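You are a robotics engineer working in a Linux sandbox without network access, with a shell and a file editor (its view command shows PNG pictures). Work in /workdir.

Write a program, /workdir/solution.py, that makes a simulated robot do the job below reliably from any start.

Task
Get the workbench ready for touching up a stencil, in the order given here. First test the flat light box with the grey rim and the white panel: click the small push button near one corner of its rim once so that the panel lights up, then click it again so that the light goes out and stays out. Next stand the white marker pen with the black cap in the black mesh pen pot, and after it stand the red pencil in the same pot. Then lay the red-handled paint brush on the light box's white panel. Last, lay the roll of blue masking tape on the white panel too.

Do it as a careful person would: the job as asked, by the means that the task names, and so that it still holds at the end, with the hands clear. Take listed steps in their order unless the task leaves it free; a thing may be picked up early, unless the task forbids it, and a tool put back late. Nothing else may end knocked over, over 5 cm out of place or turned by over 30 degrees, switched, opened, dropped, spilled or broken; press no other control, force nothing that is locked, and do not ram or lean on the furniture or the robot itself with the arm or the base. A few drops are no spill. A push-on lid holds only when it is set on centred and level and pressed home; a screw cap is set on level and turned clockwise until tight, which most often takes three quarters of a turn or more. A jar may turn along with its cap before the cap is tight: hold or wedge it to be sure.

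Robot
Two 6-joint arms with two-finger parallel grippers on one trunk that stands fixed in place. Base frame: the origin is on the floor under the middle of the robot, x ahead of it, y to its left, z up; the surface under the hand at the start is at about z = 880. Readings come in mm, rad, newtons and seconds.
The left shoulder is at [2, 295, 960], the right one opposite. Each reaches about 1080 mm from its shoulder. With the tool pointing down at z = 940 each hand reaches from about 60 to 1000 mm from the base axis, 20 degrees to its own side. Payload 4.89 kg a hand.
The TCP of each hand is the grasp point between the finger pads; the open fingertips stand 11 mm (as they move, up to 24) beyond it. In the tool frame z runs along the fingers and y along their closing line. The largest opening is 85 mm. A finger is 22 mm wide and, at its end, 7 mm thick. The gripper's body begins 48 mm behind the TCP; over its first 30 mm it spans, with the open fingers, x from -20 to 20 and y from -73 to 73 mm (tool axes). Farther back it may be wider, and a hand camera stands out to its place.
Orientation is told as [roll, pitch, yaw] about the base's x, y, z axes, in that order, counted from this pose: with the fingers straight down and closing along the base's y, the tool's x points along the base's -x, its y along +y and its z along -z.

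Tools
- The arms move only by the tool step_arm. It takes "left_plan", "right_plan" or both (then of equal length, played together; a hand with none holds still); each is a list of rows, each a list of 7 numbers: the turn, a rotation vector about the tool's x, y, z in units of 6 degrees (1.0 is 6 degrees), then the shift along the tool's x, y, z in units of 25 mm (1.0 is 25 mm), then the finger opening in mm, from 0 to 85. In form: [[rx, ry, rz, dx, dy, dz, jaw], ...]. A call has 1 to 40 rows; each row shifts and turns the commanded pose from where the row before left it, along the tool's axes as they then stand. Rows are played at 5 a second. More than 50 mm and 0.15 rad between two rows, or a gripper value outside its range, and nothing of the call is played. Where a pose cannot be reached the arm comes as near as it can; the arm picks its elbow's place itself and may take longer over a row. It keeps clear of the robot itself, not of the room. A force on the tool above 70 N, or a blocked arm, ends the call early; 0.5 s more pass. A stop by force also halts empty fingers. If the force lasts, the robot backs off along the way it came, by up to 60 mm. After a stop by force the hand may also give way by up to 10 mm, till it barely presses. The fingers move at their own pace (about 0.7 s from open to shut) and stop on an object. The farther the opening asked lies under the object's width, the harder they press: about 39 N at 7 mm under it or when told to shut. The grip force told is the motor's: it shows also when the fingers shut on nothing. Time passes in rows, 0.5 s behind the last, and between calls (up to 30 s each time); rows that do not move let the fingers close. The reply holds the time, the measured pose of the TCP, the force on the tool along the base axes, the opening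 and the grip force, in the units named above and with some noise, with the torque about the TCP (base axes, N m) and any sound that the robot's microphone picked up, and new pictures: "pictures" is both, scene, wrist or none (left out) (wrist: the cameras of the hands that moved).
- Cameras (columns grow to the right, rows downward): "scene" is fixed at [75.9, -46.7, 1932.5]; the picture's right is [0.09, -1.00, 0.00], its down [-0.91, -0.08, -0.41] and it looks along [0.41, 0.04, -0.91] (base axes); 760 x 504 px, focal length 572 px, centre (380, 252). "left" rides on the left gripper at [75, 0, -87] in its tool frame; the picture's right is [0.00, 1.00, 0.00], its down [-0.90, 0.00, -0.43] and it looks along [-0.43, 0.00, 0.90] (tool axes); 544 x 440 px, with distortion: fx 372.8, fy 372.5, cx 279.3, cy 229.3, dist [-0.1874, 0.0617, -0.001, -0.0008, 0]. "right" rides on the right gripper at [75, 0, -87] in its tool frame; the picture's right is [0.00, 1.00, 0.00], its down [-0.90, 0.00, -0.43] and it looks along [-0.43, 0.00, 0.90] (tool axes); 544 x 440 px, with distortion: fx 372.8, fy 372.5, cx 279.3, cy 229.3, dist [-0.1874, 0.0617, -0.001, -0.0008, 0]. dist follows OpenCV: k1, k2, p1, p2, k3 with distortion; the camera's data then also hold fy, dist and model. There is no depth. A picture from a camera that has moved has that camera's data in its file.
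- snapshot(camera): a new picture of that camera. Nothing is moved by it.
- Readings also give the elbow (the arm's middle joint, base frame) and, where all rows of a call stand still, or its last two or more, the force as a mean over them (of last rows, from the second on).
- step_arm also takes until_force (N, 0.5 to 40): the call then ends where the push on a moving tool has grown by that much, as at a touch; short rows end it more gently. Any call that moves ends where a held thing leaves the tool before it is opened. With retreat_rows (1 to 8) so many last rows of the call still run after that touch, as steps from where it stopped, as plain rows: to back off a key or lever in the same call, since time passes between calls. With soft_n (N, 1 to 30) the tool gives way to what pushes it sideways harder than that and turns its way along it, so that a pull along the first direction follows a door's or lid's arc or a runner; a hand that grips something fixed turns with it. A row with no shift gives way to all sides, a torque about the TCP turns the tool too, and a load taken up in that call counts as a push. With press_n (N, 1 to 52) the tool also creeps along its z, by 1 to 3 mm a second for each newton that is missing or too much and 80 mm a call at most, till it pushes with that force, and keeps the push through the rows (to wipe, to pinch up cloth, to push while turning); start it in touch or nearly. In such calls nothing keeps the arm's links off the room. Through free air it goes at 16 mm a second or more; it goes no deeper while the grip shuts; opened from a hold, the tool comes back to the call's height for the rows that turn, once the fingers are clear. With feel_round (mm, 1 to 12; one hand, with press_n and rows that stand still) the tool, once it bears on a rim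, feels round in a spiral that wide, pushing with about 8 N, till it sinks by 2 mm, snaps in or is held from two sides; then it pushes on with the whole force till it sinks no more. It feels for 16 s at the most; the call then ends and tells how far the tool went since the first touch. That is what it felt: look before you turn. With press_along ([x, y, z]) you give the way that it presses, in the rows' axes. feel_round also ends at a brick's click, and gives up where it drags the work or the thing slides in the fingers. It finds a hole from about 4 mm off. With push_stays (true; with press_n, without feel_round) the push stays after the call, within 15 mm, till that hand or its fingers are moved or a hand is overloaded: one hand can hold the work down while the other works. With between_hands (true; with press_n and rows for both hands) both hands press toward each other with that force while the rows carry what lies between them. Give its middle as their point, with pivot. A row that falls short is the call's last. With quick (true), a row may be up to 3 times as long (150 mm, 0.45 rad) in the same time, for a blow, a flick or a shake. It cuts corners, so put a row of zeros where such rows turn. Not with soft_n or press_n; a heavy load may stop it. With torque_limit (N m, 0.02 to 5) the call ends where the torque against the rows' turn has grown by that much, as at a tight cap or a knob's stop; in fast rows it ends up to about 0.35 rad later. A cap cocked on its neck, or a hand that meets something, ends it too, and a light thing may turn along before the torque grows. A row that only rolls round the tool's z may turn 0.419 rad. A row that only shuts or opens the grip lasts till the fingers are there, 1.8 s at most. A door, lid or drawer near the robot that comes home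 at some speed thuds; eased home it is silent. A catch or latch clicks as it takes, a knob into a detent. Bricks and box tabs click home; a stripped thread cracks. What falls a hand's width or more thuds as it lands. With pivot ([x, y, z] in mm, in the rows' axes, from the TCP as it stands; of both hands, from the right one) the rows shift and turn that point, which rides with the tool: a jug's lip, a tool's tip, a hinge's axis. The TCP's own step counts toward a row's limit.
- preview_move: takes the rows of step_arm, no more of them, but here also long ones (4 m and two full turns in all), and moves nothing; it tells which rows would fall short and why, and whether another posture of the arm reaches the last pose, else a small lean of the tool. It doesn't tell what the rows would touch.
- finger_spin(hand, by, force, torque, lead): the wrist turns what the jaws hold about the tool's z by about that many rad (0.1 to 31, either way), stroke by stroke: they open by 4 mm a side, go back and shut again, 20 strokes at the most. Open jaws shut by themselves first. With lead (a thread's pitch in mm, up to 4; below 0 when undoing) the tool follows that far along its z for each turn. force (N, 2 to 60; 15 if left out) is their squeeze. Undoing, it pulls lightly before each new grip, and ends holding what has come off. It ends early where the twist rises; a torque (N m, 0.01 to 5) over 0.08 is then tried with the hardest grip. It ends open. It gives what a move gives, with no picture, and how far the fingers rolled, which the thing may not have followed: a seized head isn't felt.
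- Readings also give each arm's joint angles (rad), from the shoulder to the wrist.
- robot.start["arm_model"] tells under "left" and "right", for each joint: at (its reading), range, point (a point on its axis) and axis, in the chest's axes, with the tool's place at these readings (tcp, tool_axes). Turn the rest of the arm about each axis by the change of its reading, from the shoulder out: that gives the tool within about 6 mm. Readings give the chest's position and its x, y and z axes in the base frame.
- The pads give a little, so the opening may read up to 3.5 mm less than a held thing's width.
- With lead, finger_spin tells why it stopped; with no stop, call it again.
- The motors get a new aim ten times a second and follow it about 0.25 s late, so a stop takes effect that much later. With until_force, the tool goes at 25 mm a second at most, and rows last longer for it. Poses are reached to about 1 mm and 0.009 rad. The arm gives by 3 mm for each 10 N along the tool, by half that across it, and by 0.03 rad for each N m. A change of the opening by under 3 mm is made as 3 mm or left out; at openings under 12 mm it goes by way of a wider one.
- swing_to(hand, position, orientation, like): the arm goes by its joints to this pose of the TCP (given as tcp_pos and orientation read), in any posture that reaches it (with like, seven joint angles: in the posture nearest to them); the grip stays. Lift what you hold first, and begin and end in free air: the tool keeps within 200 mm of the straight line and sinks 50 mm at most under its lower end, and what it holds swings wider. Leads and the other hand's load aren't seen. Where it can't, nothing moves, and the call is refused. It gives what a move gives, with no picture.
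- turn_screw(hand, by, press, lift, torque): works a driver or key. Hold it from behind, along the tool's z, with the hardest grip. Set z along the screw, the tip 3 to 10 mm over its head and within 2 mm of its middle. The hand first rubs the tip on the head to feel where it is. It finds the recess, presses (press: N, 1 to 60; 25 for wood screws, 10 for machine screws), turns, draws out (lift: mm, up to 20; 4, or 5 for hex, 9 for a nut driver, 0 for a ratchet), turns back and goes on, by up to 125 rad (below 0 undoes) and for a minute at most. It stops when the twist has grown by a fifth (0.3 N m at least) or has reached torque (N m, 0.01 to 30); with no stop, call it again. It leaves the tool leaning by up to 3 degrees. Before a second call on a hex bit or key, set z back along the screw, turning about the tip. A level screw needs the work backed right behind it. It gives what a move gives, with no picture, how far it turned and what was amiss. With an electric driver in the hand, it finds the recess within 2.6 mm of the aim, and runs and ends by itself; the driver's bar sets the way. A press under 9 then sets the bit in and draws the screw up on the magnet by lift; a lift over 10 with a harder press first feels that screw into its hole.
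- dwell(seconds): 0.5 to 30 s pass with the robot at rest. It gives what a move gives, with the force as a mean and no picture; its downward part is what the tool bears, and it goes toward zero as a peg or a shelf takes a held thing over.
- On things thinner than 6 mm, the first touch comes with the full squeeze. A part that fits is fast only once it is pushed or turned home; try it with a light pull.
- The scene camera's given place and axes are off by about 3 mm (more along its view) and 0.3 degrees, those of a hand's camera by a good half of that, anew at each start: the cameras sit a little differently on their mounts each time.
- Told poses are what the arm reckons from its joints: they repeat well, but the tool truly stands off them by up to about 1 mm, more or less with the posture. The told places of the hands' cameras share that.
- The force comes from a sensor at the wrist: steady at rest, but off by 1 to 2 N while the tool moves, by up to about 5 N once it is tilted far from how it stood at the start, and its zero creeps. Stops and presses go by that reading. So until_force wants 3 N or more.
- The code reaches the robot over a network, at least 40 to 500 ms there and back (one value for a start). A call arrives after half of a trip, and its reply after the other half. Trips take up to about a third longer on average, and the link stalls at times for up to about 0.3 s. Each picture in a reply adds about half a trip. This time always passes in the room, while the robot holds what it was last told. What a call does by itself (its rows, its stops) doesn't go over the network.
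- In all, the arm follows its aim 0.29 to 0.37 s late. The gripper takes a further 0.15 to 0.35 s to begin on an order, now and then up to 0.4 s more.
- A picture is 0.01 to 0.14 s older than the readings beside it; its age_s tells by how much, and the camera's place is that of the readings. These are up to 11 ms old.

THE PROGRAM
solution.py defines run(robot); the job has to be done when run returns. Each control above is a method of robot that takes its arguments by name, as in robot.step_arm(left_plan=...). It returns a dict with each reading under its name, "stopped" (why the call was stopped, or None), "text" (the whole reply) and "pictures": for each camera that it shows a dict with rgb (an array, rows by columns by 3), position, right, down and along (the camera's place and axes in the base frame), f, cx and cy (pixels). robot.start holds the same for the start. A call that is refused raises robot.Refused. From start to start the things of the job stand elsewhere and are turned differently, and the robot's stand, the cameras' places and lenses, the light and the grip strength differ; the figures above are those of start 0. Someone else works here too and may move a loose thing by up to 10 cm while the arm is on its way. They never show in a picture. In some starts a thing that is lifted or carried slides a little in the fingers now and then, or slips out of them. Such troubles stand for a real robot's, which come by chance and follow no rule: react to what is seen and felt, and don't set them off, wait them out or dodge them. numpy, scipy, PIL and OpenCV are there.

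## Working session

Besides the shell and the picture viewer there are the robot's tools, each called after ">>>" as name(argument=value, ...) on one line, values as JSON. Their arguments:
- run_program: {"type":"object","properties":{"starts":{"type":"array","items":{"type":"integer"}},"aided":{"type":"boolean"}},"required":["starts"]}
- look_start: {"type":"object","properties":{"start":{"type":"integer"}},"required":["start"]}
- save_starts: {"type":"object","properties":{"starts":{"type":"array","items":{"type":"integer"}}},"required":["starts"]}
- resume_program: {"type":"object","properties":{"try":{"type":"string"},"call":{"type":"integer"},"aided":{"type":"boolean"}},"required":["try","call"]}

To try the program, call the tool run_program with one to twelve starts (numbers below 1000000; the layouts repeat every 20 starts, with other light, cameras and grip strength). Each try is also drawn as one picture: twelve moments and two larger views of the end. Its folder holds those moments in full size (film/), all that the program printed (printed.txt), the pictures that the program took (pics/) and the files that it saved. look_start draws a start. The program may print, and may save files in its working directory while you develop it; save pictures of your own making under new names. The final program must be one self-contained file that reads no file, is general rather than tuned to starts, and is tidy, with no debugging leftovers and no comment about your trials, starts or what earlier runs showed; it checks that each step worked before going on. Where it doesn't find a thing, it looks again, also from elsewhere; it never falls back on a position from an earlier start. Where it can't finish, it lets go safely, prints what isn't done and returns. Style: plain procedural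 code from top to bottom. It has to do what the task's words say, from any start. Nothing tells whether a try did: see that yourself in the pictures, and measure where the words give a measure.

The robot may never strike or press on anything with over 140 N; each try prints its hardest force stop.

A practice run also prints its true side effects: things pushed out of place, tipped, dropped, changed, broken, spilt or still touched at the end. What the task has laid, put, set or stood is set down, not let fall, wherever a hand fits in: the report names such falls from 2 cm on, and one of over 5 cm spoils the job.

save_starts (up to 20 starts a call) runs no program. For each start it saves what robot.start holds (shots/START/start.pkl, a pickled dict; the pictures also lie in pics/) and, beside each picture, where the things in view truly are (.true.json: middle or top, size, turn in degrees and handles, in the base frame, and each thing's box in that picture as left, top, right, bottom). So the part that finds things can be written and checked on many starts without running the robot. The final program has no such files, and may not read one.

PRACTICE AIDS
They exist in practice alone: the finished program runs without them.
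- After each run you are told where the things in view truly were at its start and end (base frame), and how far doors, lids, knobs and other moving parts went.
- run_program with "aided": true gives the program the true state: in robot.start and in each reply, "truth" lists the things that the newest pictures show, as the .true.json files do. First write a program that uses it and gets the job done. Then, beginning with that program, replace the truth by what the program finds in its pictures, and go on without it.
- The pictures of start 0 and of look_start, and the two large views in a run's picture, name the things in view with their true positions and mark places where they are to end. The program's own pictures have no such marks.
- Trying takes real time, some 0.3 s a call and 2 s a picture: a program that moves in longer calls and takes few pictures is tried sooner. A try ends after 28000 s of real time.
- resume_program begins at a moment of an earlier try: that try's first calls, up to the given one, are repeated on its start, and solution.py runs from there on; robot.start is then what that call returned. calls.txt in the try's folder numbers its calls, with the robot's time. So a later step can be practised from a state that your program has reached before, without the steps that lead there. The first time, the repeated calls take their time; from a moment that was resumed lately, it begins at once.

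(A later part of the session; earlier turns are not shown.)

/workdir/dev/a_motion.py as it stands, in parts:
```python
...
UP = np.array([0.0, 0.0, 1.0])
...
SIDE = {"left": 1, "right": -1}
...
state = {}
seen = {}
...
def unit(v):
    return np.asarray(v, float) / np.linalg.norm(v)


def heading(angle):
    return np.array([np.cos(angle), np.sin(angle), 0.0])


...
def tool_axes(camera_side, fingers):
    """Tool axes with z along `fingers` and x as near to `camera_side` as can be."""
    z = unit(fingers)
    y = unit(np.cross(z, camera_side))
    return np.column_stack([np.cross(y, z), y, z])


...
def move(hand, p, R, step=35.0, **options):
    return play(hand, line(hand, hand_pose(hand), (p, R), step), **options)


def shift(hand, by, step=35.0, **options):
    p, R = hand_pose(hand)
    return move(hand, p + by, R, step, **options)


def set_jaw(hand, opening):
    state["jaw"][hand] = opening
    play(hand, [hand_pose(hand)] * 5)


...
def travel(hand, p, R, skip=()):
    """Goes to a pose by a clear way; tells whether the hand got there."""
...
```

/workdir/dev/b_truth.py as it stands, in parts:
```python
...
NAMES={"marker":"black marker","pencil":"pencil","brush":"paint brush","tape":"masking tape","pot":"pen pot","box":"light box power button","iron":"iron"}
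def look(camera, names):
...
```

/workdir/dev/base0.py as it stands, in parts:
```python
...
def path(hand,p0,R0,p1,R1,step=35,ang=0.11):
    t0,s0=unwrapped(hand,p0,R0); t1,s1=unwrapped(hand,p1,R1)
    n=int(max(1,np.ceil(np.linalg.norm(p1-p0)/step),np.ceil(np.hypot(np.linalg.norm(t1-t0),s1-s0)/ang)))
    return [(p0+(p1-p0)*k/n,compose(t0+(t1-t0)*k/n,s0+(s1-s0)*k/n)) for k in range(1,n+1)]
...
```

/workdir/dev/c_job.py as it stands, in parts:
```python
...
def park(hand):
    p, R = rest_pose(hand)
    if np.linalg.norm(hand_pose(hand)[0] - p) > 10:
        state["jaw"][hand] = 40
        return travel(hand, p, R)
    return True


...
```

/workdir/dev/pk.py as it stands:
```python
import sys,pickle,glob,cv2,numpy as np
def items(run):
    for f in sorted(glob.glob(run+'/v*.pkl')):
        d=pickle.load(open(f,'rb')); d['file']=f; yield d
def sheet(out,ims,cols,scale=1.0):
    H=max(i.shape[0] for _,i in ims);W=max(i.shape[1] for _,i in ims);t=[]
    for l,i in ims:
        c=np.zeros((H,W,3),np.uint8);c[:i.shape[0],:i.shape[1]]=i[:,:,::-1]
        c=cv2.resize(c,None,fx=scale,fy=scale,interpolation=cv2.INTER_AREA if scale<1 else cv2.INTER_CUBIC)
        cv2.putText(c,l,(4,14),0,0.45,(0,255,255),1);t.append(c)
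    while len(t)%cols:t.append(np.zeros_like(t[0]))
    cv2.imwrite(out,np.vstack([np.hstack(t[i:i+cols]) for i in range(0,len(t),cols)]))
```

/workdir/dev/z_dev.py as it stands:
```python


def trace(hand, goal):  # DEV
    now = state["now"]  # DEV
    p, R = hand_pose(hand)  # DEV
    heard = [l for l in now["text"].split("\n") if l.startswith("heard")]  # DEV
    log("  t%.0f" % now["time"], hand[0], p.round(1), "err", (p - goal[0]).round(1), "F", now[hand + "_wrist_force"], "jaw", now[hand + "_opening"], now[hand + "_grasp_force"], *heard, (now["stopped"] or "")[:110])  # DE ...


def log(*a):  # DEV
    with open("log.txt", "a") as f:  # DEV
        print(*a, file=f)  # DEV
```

View /workdir/dev/s.png

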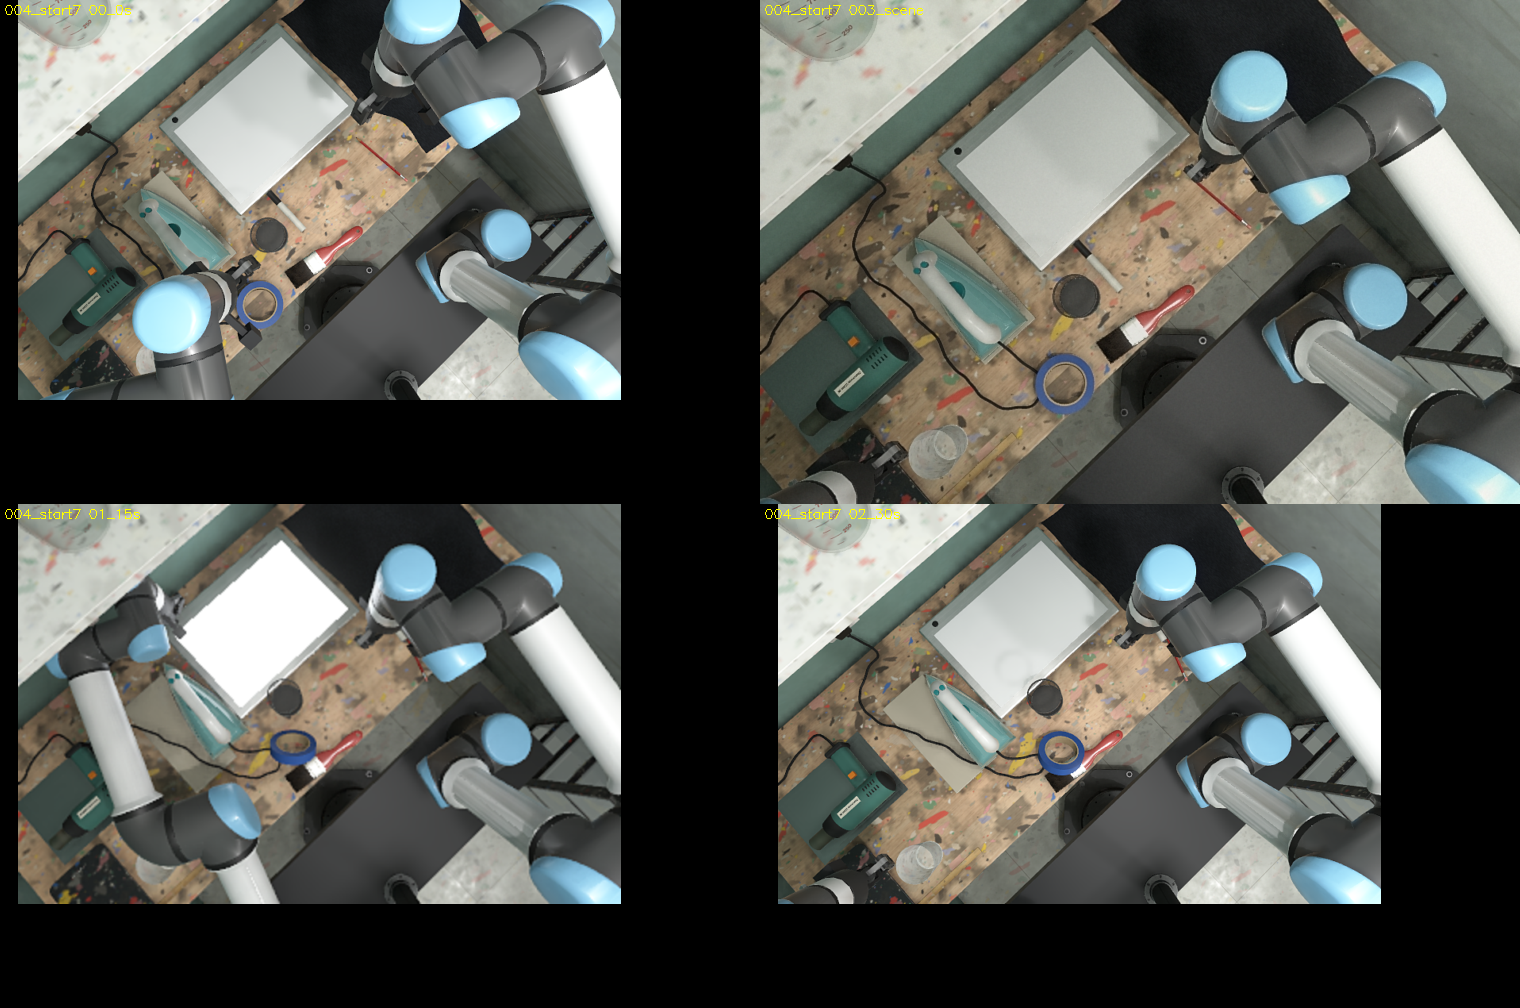

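```bash
cd /workdir; cat > dev/x_tape.py <<'E'


def run(robot):
    seen.clear()
    state.update(robot=robot, now=robot.start, jaw={"left": 85, "right": 85}, load={"left": None, "right": None})
    for hand in SIDE:
        assert park(hand)
    look("scene", list(NAMES))
    m,d=seen["tape"]
    t=np.radians(58); hd=heading(np.radians(80))
    R=tool_axes(-UP,np.sin(t)*hd-np.cos(t)*UP)
    state["jaw"]["right"]=85
    print(travel("right", np.array([*(m-hd*150)[:2],965.]), R))
    look("right",[])
    along=unit(np.cross(d,heading(np.radians(85))))
    along=-heading(0); along=unit(along-d*(along@d))
    wall=m+np.cross(d,along)*47*np.sign(np.cross(d,along)[1])
    p=wall+d*(12.5-20+23.9); Rt=tool_axes(along,-d)
    state["jaw"]["left"]=40
    assert travel("left",p+70*d,Rt,["tape"])
    move("left",p,Rt,step=5,until_force=5)
    set_jaw("left",0)
    look("right",[])
    for k in range(8):
        shift("left",15*UP,step=3)
        robot.dwell(seconds=1); state["now"]=robot.dwell(seconds=1)
        print(k,state["now"]["left_wrist_force"],state["now"]["left_wrist_torque"],state["now"]["left_opening"])
        look("right",[]); print(state["T"].get("masking tape"),state["T"].get("iron cord",{}).get("corners"))
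E
cat dev/a_motion.py dev/b_truth.py dev/c_job.py dev/x_tape.py dev/z_dev.py > solution.py
```

```text
(no output)
```

>>> run_program(starts=[18], aided=true)

```text
start 18: the program ran to its end; ended at 60 s after 41 calls; force stops 0; side effects: masking tape is still touched; picture: runs/005_start18/film.png
truly, at the start (base frame, mm): light box power button middle [720.0, 55.0, 902.0], slid to -0.0 (shut 0.0, open 2.0); black marker middle [348.0, 5.0, 888.0], turned 90.0 degrees; pen pot middle [291.0, 72.0, 929.0], turned -87.0 degrees; pencil middle [358.0, -144.0, 884.0], turned 89.0 degrees; paint brush middle [233.0, -220.0, 888.0], turned -89.0 degrees; light box top top [571.0, -110.0, 902.0], turned 90.0 degrees; masking tape middle [224.0, 208.0, 906.0], turned 73.0 degrees; iron heat dial middle [490.0, 235.0, 967.0], turned to 0.0 degrees (shut 0.0, open 270.0); iron middle [505.0, 235.0, 964.0], turned 180.0 degrees; ceramic iron rest middle [505.0, 235.0, 884.0], turned 90.0 degrees; iron cord middle [520.0, 295.0, 901.0]; marker cap middle [398.0, 5.0, 888.0], turned 90.0 degrees; funnel middle [675.0, 210.0, 1492.0], turned -90.0 degrees; iron plug middle [788.0, 210.0, 1060.0], turned -90.0 degrees; light box middle [580.0, -110.0, 891.0], turned 90.0 degrees; heat gun switch middle [559.0, 444.0, 932.0], slid to -0.0 (shut 0.0, open 12.0)
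truly, at the end (base frame, mm): light box power button middle [720.0, 55.0, 902.0], slid to -0.0 (shut 0.0, open 2.0); black marker middle [348.0, 5.0, 888.0], turned 90.0 degrees; pen pot middle [291.0, 72.0, 929.0], turned -87.0 degrees; pencil middle [358.0, -144.0, 884.0], turned 89.0 degrees; paint brush middle [233.0, -220.0, 888.0], turned -89.0 degrees; light box top top [571.0, -110.0, 902.0], turned 90.0 degrees; masking tape middle [224.0, 209.0, 1030.0], turned 73.0 degrees; marker cap middle [398.0, 5.0, 888.0], turned 90.0 degrees; mixing cup middle [295.0, 450.0, 928.0], turned 90.0 degrees; stirring stick middle [220.0, 450.0, 882.0], turned 90.0 degrees; iron heat dial middle [492.0, 236.0, 967.0], turned to 0.0 degrees (shut 0.0, open 270.0); iron middle [507.0, 236.0, 964.0], turned 179.0 degrees; ceramic iron rest middle [505.0, 235.0, 884.0], turned 90.0 degrees; iron cord middle [526.0, 295.0, 901.0]; heat gun middle [556.0, 506.0, 911.0], turned 90.0 degrees; heat gun switch middle [559.0, 444.0, 932.0], slid to -0.0 (shut 0.0, open 12.0)
truly, parts that move: light box power button slides from 0 (shut) to 2 (open) mm: -0 at the start, -0 to -0 on the way, -0 at the end; iron heat dial turns from 0 (shut) to 270 (open) degrees: 0 at the start, 0 to 0 on the way, 0 at the end; heat gun switch slides from 0 (shut) to 12 (open) mm: -0 at the start, -0 to -0 on the way, -0 at the end
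True
0 [-0.3, -1.1, -0.7] [0.18, -0.03, 0.02] 17.3
{'name': 'masking tape', 'centre': [224.0, 209.0, 926.0], 'size': [112.0, 112.0, 25.0], 'yaw': 73.0, 'tilt': 10, 'foot_top_z': [903.0, 949.0]} [[274.0, 324.0, 883.0], [265.0, 228.0, 898.0], [777.0, 210.0, 1016.0], [735.0, 339.0, 883.0]]
1 [-0.4, -1.0, -0.4] [0.16, -0.03, 0.0] 17.3
{'name': 'masking tape', 'centre': [224.0, 208.0, 941.0], 'size': [112.0, 112.0, 25.0], 'yaw': 73.0, 'tilt': 10, 'foot_top_z': [918.0, 964.0]} [[274.0, 324.0, 883.0], [265.0, 228.0, 898.0], [777.0, 210.0, 1016.0], [735.0, 339.0, 883.0]]
2 [-0.2, -0.9, -0.7] [0.16, -0.01, 0.01] 17.3
{'name': 'masking tape', 'centre': [224.0, 208.0, 956.0], 'size': [112.0, 112.0, 25.0], 'yaw': 73.0, 'tilt': 10, 'foot_top_z': [932.0, 979.0]} [[274.0, 324.0, 883.0], [265.0, 228.0, 898.0], [777.0, 210.0, 1016.0], [735.0, 339.0, 883.0]]
3 [-0.2, -0.9, -0.8] [0.16, -0.02, 0.0] 17.3
{'name': 'masking tape', 'centre': [224.0, 209.0, 971.0], 'size': [112.0, 112.0, 25.0], 'yaw': 73.0, 'tilt': 10, 'foot_top_z': [948.0, 994.0]} [[274.0, 324.0, 883.0], [265.0, 228.0, 898.0], [777.0, 210.0, 1016.0], [735.0, 339.0, 883.0]]
4 [0.1, -0.9, -0.7] [0.16, 0.03, 0.01] 17.3
{'name': 'masking tape', 'centre': [224.0, 209.0, 985.0], 'size': [112.0, 112.0, 25.0], 'yaw': 73.0, 'tilt': 10, 'foot_top_z': [962.0, 1008.0]} [[274.0, 324.0, 883.0], [265.0, 228.0, 898.0], [777.0, 210.0, 1016.0], [735.0, 339.0, 883.0]]
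5 [-0.2, -1.0, -0.8] [0.18, 0.0, 0.01] 17.3
{'name': 'masking tape', 'centre': [224.0, 209.0, 1001.0], 'size': [112.0, 112.0, 25.0], 'yaw': 73.0, 'tilt': 10, 'foot_top_z': [977.0, 1024.0]} [[274.0, 324.0, 883.0], [265.0, 228.0, 898.0], [777.0, 210.0, 1016.0], [735.0, 339.0, 883.0]]
6 [-0.3, -1.3, -0.9] [0.21, -0.02, 0.01] 17.3
{'name': 'masking tape', 'centre': [224.0, 208.0, 1016.0], 'size': [112.0, 112.0, 25.0], 'yaw': 73.0, 'tilt': 10, 'foot_top_z': [992.0, 1039.0]} [[274.0, 324.0, 883.0], [265.0, 228.0, 898.0], [777.0, 210.0, 1016.0], [735.0, 339.0, 883.0]]
7 [-0.1, -0.8, -0.3] [0.13, 0.02, 0.0] 17.3
{'name': 'masking tape', 'centre': [224.0, 209.0, 1030.0], 'size': [112.0, 112.0, 25.0], 'yaw': 73.0, 'tilt': 10, 'foot_top_z': [1007.0, 1054.0]} [[274.0, 324.0, 883.0], [265.0, 228.0, 898.0], [777.0, 210.0, 1016.0], [735.0, 339.0, 883.0]]
```

```bash
cd /workdir; python3 - <<'E'
import sys; sys.path.insert(0,'dev')
from pk import *
ims=[(d['file'][-8:],d['picture']['rgb'][::-1,::-1][150:440,100:460]) for d in items('runs/005_start18') if d['camera']=='right']
sheet('dev/s.png',ims[:6],3,1.3)
for d in items('runs/004_start18'):
    if d['tag'] and d['tag'].startswith('tape'): print(d['tag'],d['truth'].get('iron cord',{}).get('corners'))
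E
```

```text
tape low [[260.0, 232.0, 902.0], [777.0, 210.0, 1016.0], [728.0, 339.0, 883.0], [267.0, 328.0, 883.0]]
tape lifted [[261.0, 302.0, 899.0], [238.0, 243.0, 934.0], [777.0, 210.0, 1030.0], [721.0, 339.0, 883.0]]
tape over box [[263.0, 289.0, 888.0], [242.0, 234.0, 930.0], [777.0, 210.0, 1030.0], [721.0, 339.0, 883.0]]
tape away [[264.0, 311.0, 883.0], [260.0, 219.0, 910.0], [777.0, 210.0, 1030.0], [718.0, 337.0, 883.0]]
```

View /workdir/dev/s.png

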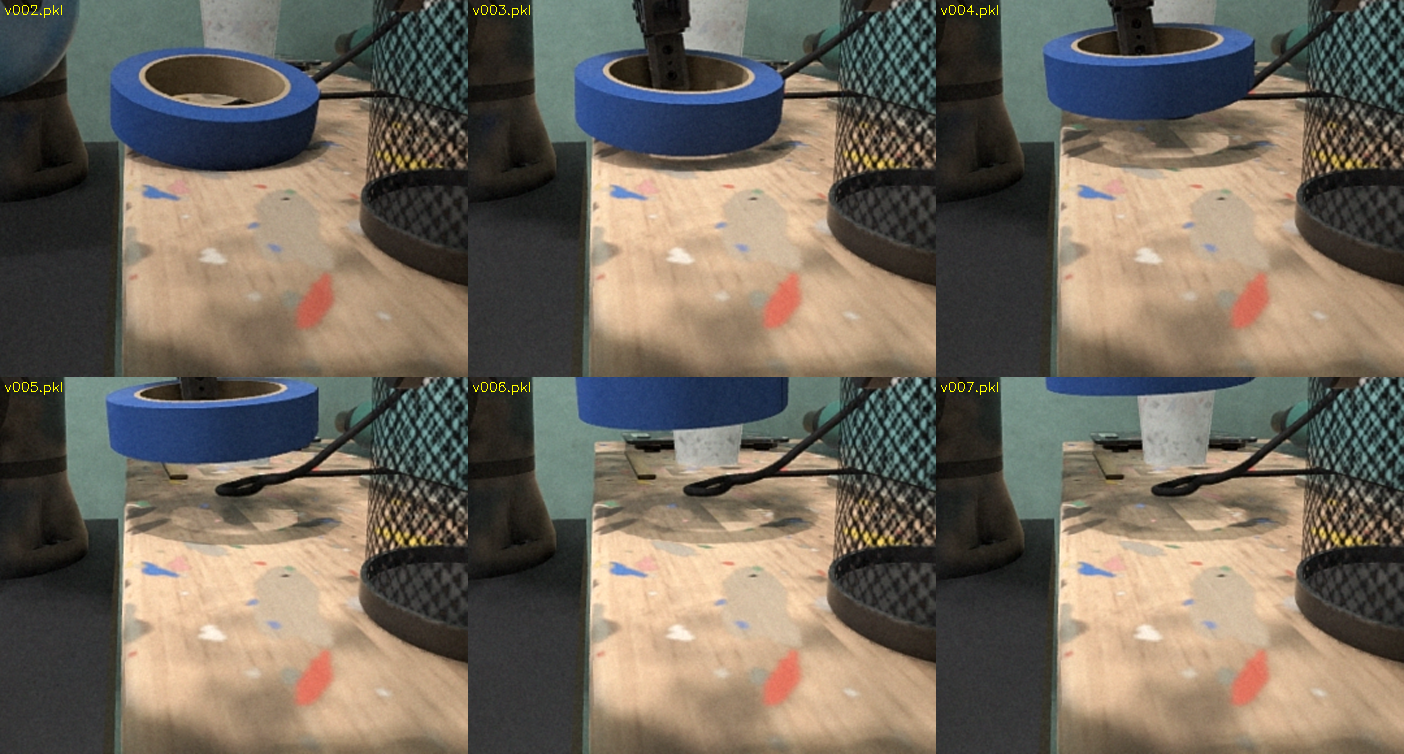

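```bash
cd /workdir; for s in 18 7; do echo == $s; awk '/grasp pencil/{f=1} /grasp brush/{f=0} f' runs/004_start$s/log.txt | sed 's/stopped in row/ST/; s/the force on the tool changed.*/touch/' | cut -c1-200 | grep -v 'pen pot' | sed -n '8,26p'; done; for s in 1 3 5 8 10 13; do echo == $s; grep -E 'SPY (lifted|over pot|in pot|over box) (black|pencil|paint)' runs/004_start$s/log.txt | sed 's/\[[0-9., ]*\] yaw.*in hand//; s/SPY //; s/black //; s/paint //' | awk '{k=$1 $2 $3; if(k!=l) printf "%s; ",$0; l=k} END{print ""}' | tr -s ' '; done
```

```text
== 18
  t92 r [ 356.9 -202.4  907.6] err [-0.1  0.   0.2] F [-2.1, -0.2, -1.9] jaw 25.5 0.0 
  t93 r [ 357.2 -202.4  906.3] err [0.3 0.  3.7] F [-1.8, 0.1, -1.8] jaw 25.8 0.1 ST 5 (right hand): touch
  t94 r [ 357.2 -202.3  906.3] err [ 0.   0.1 -0.6] F [-1.6, 0.0, -1.6] jaw 25.5 0.1 
  t96 r [ 357.1 -202.2  907. ] err [-0.1  0.1  0.7] F [-1.6, 0.2, -1.2] jaw 7.5 27.2 
  t98 r [ 357.1 -201.5  956.8] err [ 0.   0.7 -0.2] F [-1.8, 0.3, -2.1] jaw 7.5 27.2 
SPY lifted pencil [358.0, -143.0, 934.0] yaw 89.0 tilt 0 [930.0, 938.0] in hand [39.   0.2 49.2]
   route left 16 31.1
  t102 l [ 400.2  259.9 1169.8] err [ 0.2 -0.1 -0.2] F [0.2, 0.0, 0.0] jaw 85.3 0.0 
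release 300.0 [ 297.2   45.  1031.8]
   route right 15 6.3
  t106 r [ 311.8   19.3 1168.6] err [ 0.5 -0.2 -0.2] F [2.1, 0.1, 0.6] jaw 7.5 26.7 
SPY over pot pencil [317.0, 11.0, 1107.0] yaw 119.0 tilt 78 [1022.0, 1191.0] in hand [38.8  0.3 48.8]
SPY over pot pencil [317.0, 10.0, 1107.0] yaw 119.0 tilt 78 [1022.0, 1191.0] in hand [38.2 -0.2 49.5]
SPY over pot pencil [317.0, 10.0, 1107.0] yaw 119.0 tilt 78 [1022.0, 1192.0] in hand [38.2 -0.2 49.5]
  t110 r [ 307.    27.4 1123.5] err [  8.8 -15.8  81.9] F [2.4, 0.1, 2.8] jaw 7.5 26.6 ST 11 (right hand): touch
  t111 r [ 307.    27.5 1123.5] err [  6.2 -11.1  58.5] F [2.0, 0.2, 1.6] jaw 7.5 26.6 ST 3 (right hand): touch
SPY in pot pencil [313.0, 18.0, 1062.0] yaw 119.0 tilt 78 [977.0, 1147.0] in hand [37.7  0.4 49.9]
  t113 r [ 306.9   27.6 1123.5] err [-0.1  0.1  0. ] F [2.3, 0.2, 1.1] jaw 29.9 0.1 
  t115 r [ 281.5   72.8 1171.3] err [0.5 0.4 0.6] F [2.3, 0.1, 1.2] jaw 29.9 0.2 
== 7
  t98 r [ 404.8 -467.   907.3] err [ 0.6  0.  -0.1] F [-0.4, -1.3, 0.6] jaw 25.5 0.1 
  t100 r [ 404.5 -467.2  906.1] err [-0.3 -0.2  3.8] F [-0.3, -1.3, 1.2] jaw 25.5 0.1 ST 4 (right hand): touch
  t101 r [ 404.5 -467.2  906.1] err [ 0.   0.  -0.6] F [-0.4, -1.5, 1.0] jaw 25.5 0.0 
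  t104 r [ 404.  -467.   906.4] err [-0.5  0.2  0.3] F [-0.3, -1.5, 0.8] jaw 6.9 28.7 
  t106 r [ 403.8 -466.5  957. ] err [-0.2  0.5  0.6] F [0.0, -1.2, 0.0] jaw 6.9 28.4 
SPY lifted pencil [348.0, -447.0, 935.0] yaw -19.0 tilt 84 [930.0, 941.0] in hand [40.3 -0.3 48.5]
   route left 11 88.6
  t110 l [ 400.1  259.4 1170.4] err [ 0.1 -0.6  0.4] F [0.0, 0.4, -0.3] jaw 85.2 0.1 
release 345.0 [ 491.9 -138.6 1031.7]
   route right 17 26.2
  t114 r [ 518.6 -143.3 1167. ] err [-1.6  1.9 -1.6] F [1.1, 0.8, -0.3] jaw 6.9 28.2 
  t115 r [ 521.  -145.7 1168.9] err [ 0.8 -0.5  0.3] F [0.9, 1.1, 0.0] jaw 6.9 28.4 
SPY over pot pencil [530.0, -148.0, 1107.0] yaw -15.0 tilt 89 [1022.0, 1192.0] in hand [39.8  0.2 48.3]
SPY over pot pencil [530.0, -148.0, 1107.0] yaw -15.0 tilt 89 [1022.0, 1192.0] in hand [39.8  0.2 48.3]
SPY over pot pencil [530.0, -148.0, 1107.0] yaw -16.0 tilt 89 [1022.0, 1192.0] in hand [39.8  0.2 48.3]
  t123 r [ 494.4 -138.4 1041.2] err [ 0.5  0.7 -0.3] F [1.1, 0.9, -0.1] jaw 6.9 28.7 
  t126 r [ 492. -138. 1031.] err [1.8 0.2 7.1] F [1.0, 0.9, 0.6] jaw 6.9 28.6 ST 10 (right hand): touch
SPY in pot pencil [501.0, -141.0, 969.0] yaw -16.0 tilt 89 [884.0, 1054.0] in hand [39.9 -0.4 48.4]
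  t129 r [ 491.9 -138.  1031. ] err [-0.1  0.   0. ] F [0.9, 1.0, 0.1] jaw 30.0 0.1 
== 1
lifted marker [447.0, -95.0, 938.0] yaw 90.0 tilt 90 [928.0, 948.0] in hand [26.6 -0.4 36.7]; over pot marker [27.7 0.3 36.4]; in pot marker [27.3 -0.2 36.6]; lifted pencil [461.0, -283.0, 933.0] yaw 111.0 tilt 0 [929.0, 937.0] in hand [41. -0.2 45.6]; over pot pencil [41.6 0.2 44.8]; in pot pencil [42.2 0.6 45.3]; lifted brush [340.0, -150.0, 938.0] yaw 90.0 tilt 0 [930.0, 947.0] in hand [-31.3 0.3 14. ]; over box brush [617.0, -259.0, 945.0] yaw 90.0 tilt 0 [936.0, 953.0] in hand [-31.1 -0.1 13.2]; 
== 3
lifted marker [36.6 -0.1 32.9]; over pot marker [36.8 0. 32.7]; in pot marker [37.6 0.1 32.7]; lifted pencil [420.0, -180.0, 934.0] yaw 90.0 tilt 1 [930.0, 938.0] in hand [39.3 0.1 48.5]; over pot pencil [39.2 0.4 48.5]; in pot pencil [39.5 0.6 48.9]; lifted brush [347.0, -90.0, 938.0] yaw -81.0 tilt 0 [930.0, 947.0] in hand [-32.1 -0.3 13.8]; over box brush [616.0, -110.0, 946.0] yaw -89.0 tilt 0 [937.0, 954.0] in hand [-32.1 0.1 13.7]; 
== 5
lifted marker [36.8 0.1 32.6]; over pot marker [36.3 0.3 33.2]; in pot marker [36.3 0.4 34.1]; lifted pencil [307.0, -61.0, 934.0] yaw 105.0 tilt 0 [930.0, 938.0] in hand [39.6 0.5 48.7]; over pot pencil [38.5 1.1 48.4]; in pot pencil [38.4 1.3 49. ]; lifted brush [218.0, -75.0, 939.0] yaw -83.0 tilt 0 [930.0, 947.0] in hand [-31.6 -0.2 12.5]; over box brush [516.0, -111.0, 946.0] yaw -90.0 tilt 1 [937.0, 956.0] in hand [-31.2 0.3 13.2]; 
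== 8
lifted marker [347.0, -45.0, 938.0] yaw 91.0 tilt 90 [929.0, 948.0] in hand [26.9 -0.3 36.6]; over pot marker [28.1 -0.2 37.1]; in pot marker [27.4 0.4 37.2]; lifted pencil [191.0, -178.0, 934.0] yaw -87.0 tilt 0 [930.0, 938.0] in hand [39. -0.5 49.2]; over pot pencil [39.2 0.2 50.2]; in pot pencil [39.6 0.3 49.9]; lifted brush [302.0, -245.0, 888.0] yaw -81.0 tilt 0 [880.0, 897.0] in hand [ 19.6 -26.4 71.9]; lifted brush [301.0, -245.0, 939.0] yaw -81.0 tilt 0 [930.0, 947.0] in hand [-31.8 0.1 12.5]; over box brush [516.0, -210.0, 946.0] yaw -91.0 tilt 1 [936.0, 955.0] in hand [-32.2 0. 12.8]; 
== 10
lifted marker [348.0, -45.0, 939.0] yaw 89.0 tilt 90 [929.0, 949.0] in hand [36.5 0.4 32.4]; over pot marker [36.7 0.1 33.5]; in pot marker [36.7 -0.1 33.7]; lifted pencil [363.0, -240.0, 934.0] yaw -104.0 tilt 0 [930.0, 938.0] in hand [39. -0.2 49.5]; over pot pencil [39.1 -0.1 48.2]; in pot pencil [38.5 0.4 48.6]; lifted brush [226.0, -193.0, 938.0] yaw 82.0 tilt 0 [930.0, 946.0] in hand [-31.3 0.3 13.2]; over box brush [517.0, -211.0, 946.0] yaw 90.0 tilt 1 [937.0, 955.0] in hand [-32.1 0.5 12.7]; 
== 13
lifted marker [447.0, -46.0, 938.0] yaw 91.0 tilt 90 [928.0, 948.0] in hand [27. 0.9 37. ]; over pot marker [29. -0. 36.1]; in pot marker [28.6 -0.4 35.8]; lifted pencil [398.0, -351.0, 933.0] yaw -176.0 tilt 0 [929.0, 937.0] in hand [38.2 -0.3 50.1]; over pot pencil [38.9 -0.7 49.9]; in pot pencil [38.8 -0.5 50.8]; lifted brush [340.0, -100.0, 939.0] yaw 90.0 tilt 0 [930.0, 947.0] in hand [-32. 0.4 13.1]; over box brush [615.0, -210.0, 946.0] yaw 90.0 tilt 0 [938.0, 955.0] in hand [-31.7 -1. 14.1]; 
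```

```bash
cd /workdir; python3 - <<'E'
import sys; sys.path.insert(0,'dev')
from pk import *
for s in (1,3,5,7,8,10,13,18):
  last={}
  for d in items(f'runs/004_start{s}'):
    T=d['truth']; cur={n:T[n]['centre'] for n in('black marker','pencil','paint brush','masking tape','pen pot') if n in T}
    ch={n:(last[n][0],last[n][1],c) for n,c in cur.items() if n in last and np.abs(np.array(c)-last[n][1])[:2].max()>8 and abs(c[2]-last[n][1][2])<3 and (c[2]<935)}
    if ch: print(s,d['now']['time'],d['tag'],d['camera'],ch)
    last.update({n:(d['now']['time'],c) for n,c in cur.items()})
ims=[]
for s in (3,10):
    for d in items(f'runs/004_start{s}'):
        t=d['tag'] or ''
        if (t.endswith('over pot') and d['camera']!='scene') or t.endswith('top pot') or (t=='pencil away pot' and d['camera']=='left') or (d['camera']=='right' and d['names'] in(['marker'],['pencil'],['brush'])) or (t=='pencil low') or t=='marker in pot': ims.append((f'{s} {t} {d["camera"]}',d['picture']['rgb']))
print(len(ims))
sheet('dev/s.png',ims,6,0.55)
E
```

```text
1 9.8 None left {'masking tape': (4.5, [324.0, 108.0, 906.0], [360.0, 104.0, 906.0])}
5 226.0 tape away left {'pen pot': (206.0, [304.0, 128.0, 929.0], [308.0, 108.0, 929.0])}
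7 9.8 None left {'black marker': (4.5, [448.0, -95.0, 888.0], [447.0, -461.0, 889.0]), 'pencil': (4.5, [382.0, -367.0, 884.0], [350.0, -450.0, 884.0]), 'pen pot': (4.5, [430.0, -25.0, 929.0], [478.0, -121.0, 929.0])}
7 165.5 brush over box right {'masking tape': (160.3, [437.0, -94.0, 936.0], [414.0, -89.0, 934.0]), 'pen pot': (160.3, [481.0, -124.0, 929.0], [457.0, -168.0, 929.0])}
7 190.9 tape low left {'pen pot': (184.7, [457.0, -168.0, 929.0], [473.0, -186.0, 929.0])}
8 151.8 brush low right {'paint brush': (146.5, [271.0, -196.0, 888.0], [318.0, -242.0, 888.0])}
8 158.0 brush lifted right {'paint brush': (151.8, [318.0, -242.0, 888.0], [302.0, -245.0, 888.0])}
8 227.5 tape away left {'pen pot': (207.6, [330.0, 60.0, 929.0], [381.0, -2.0, 929.0])}
24
```

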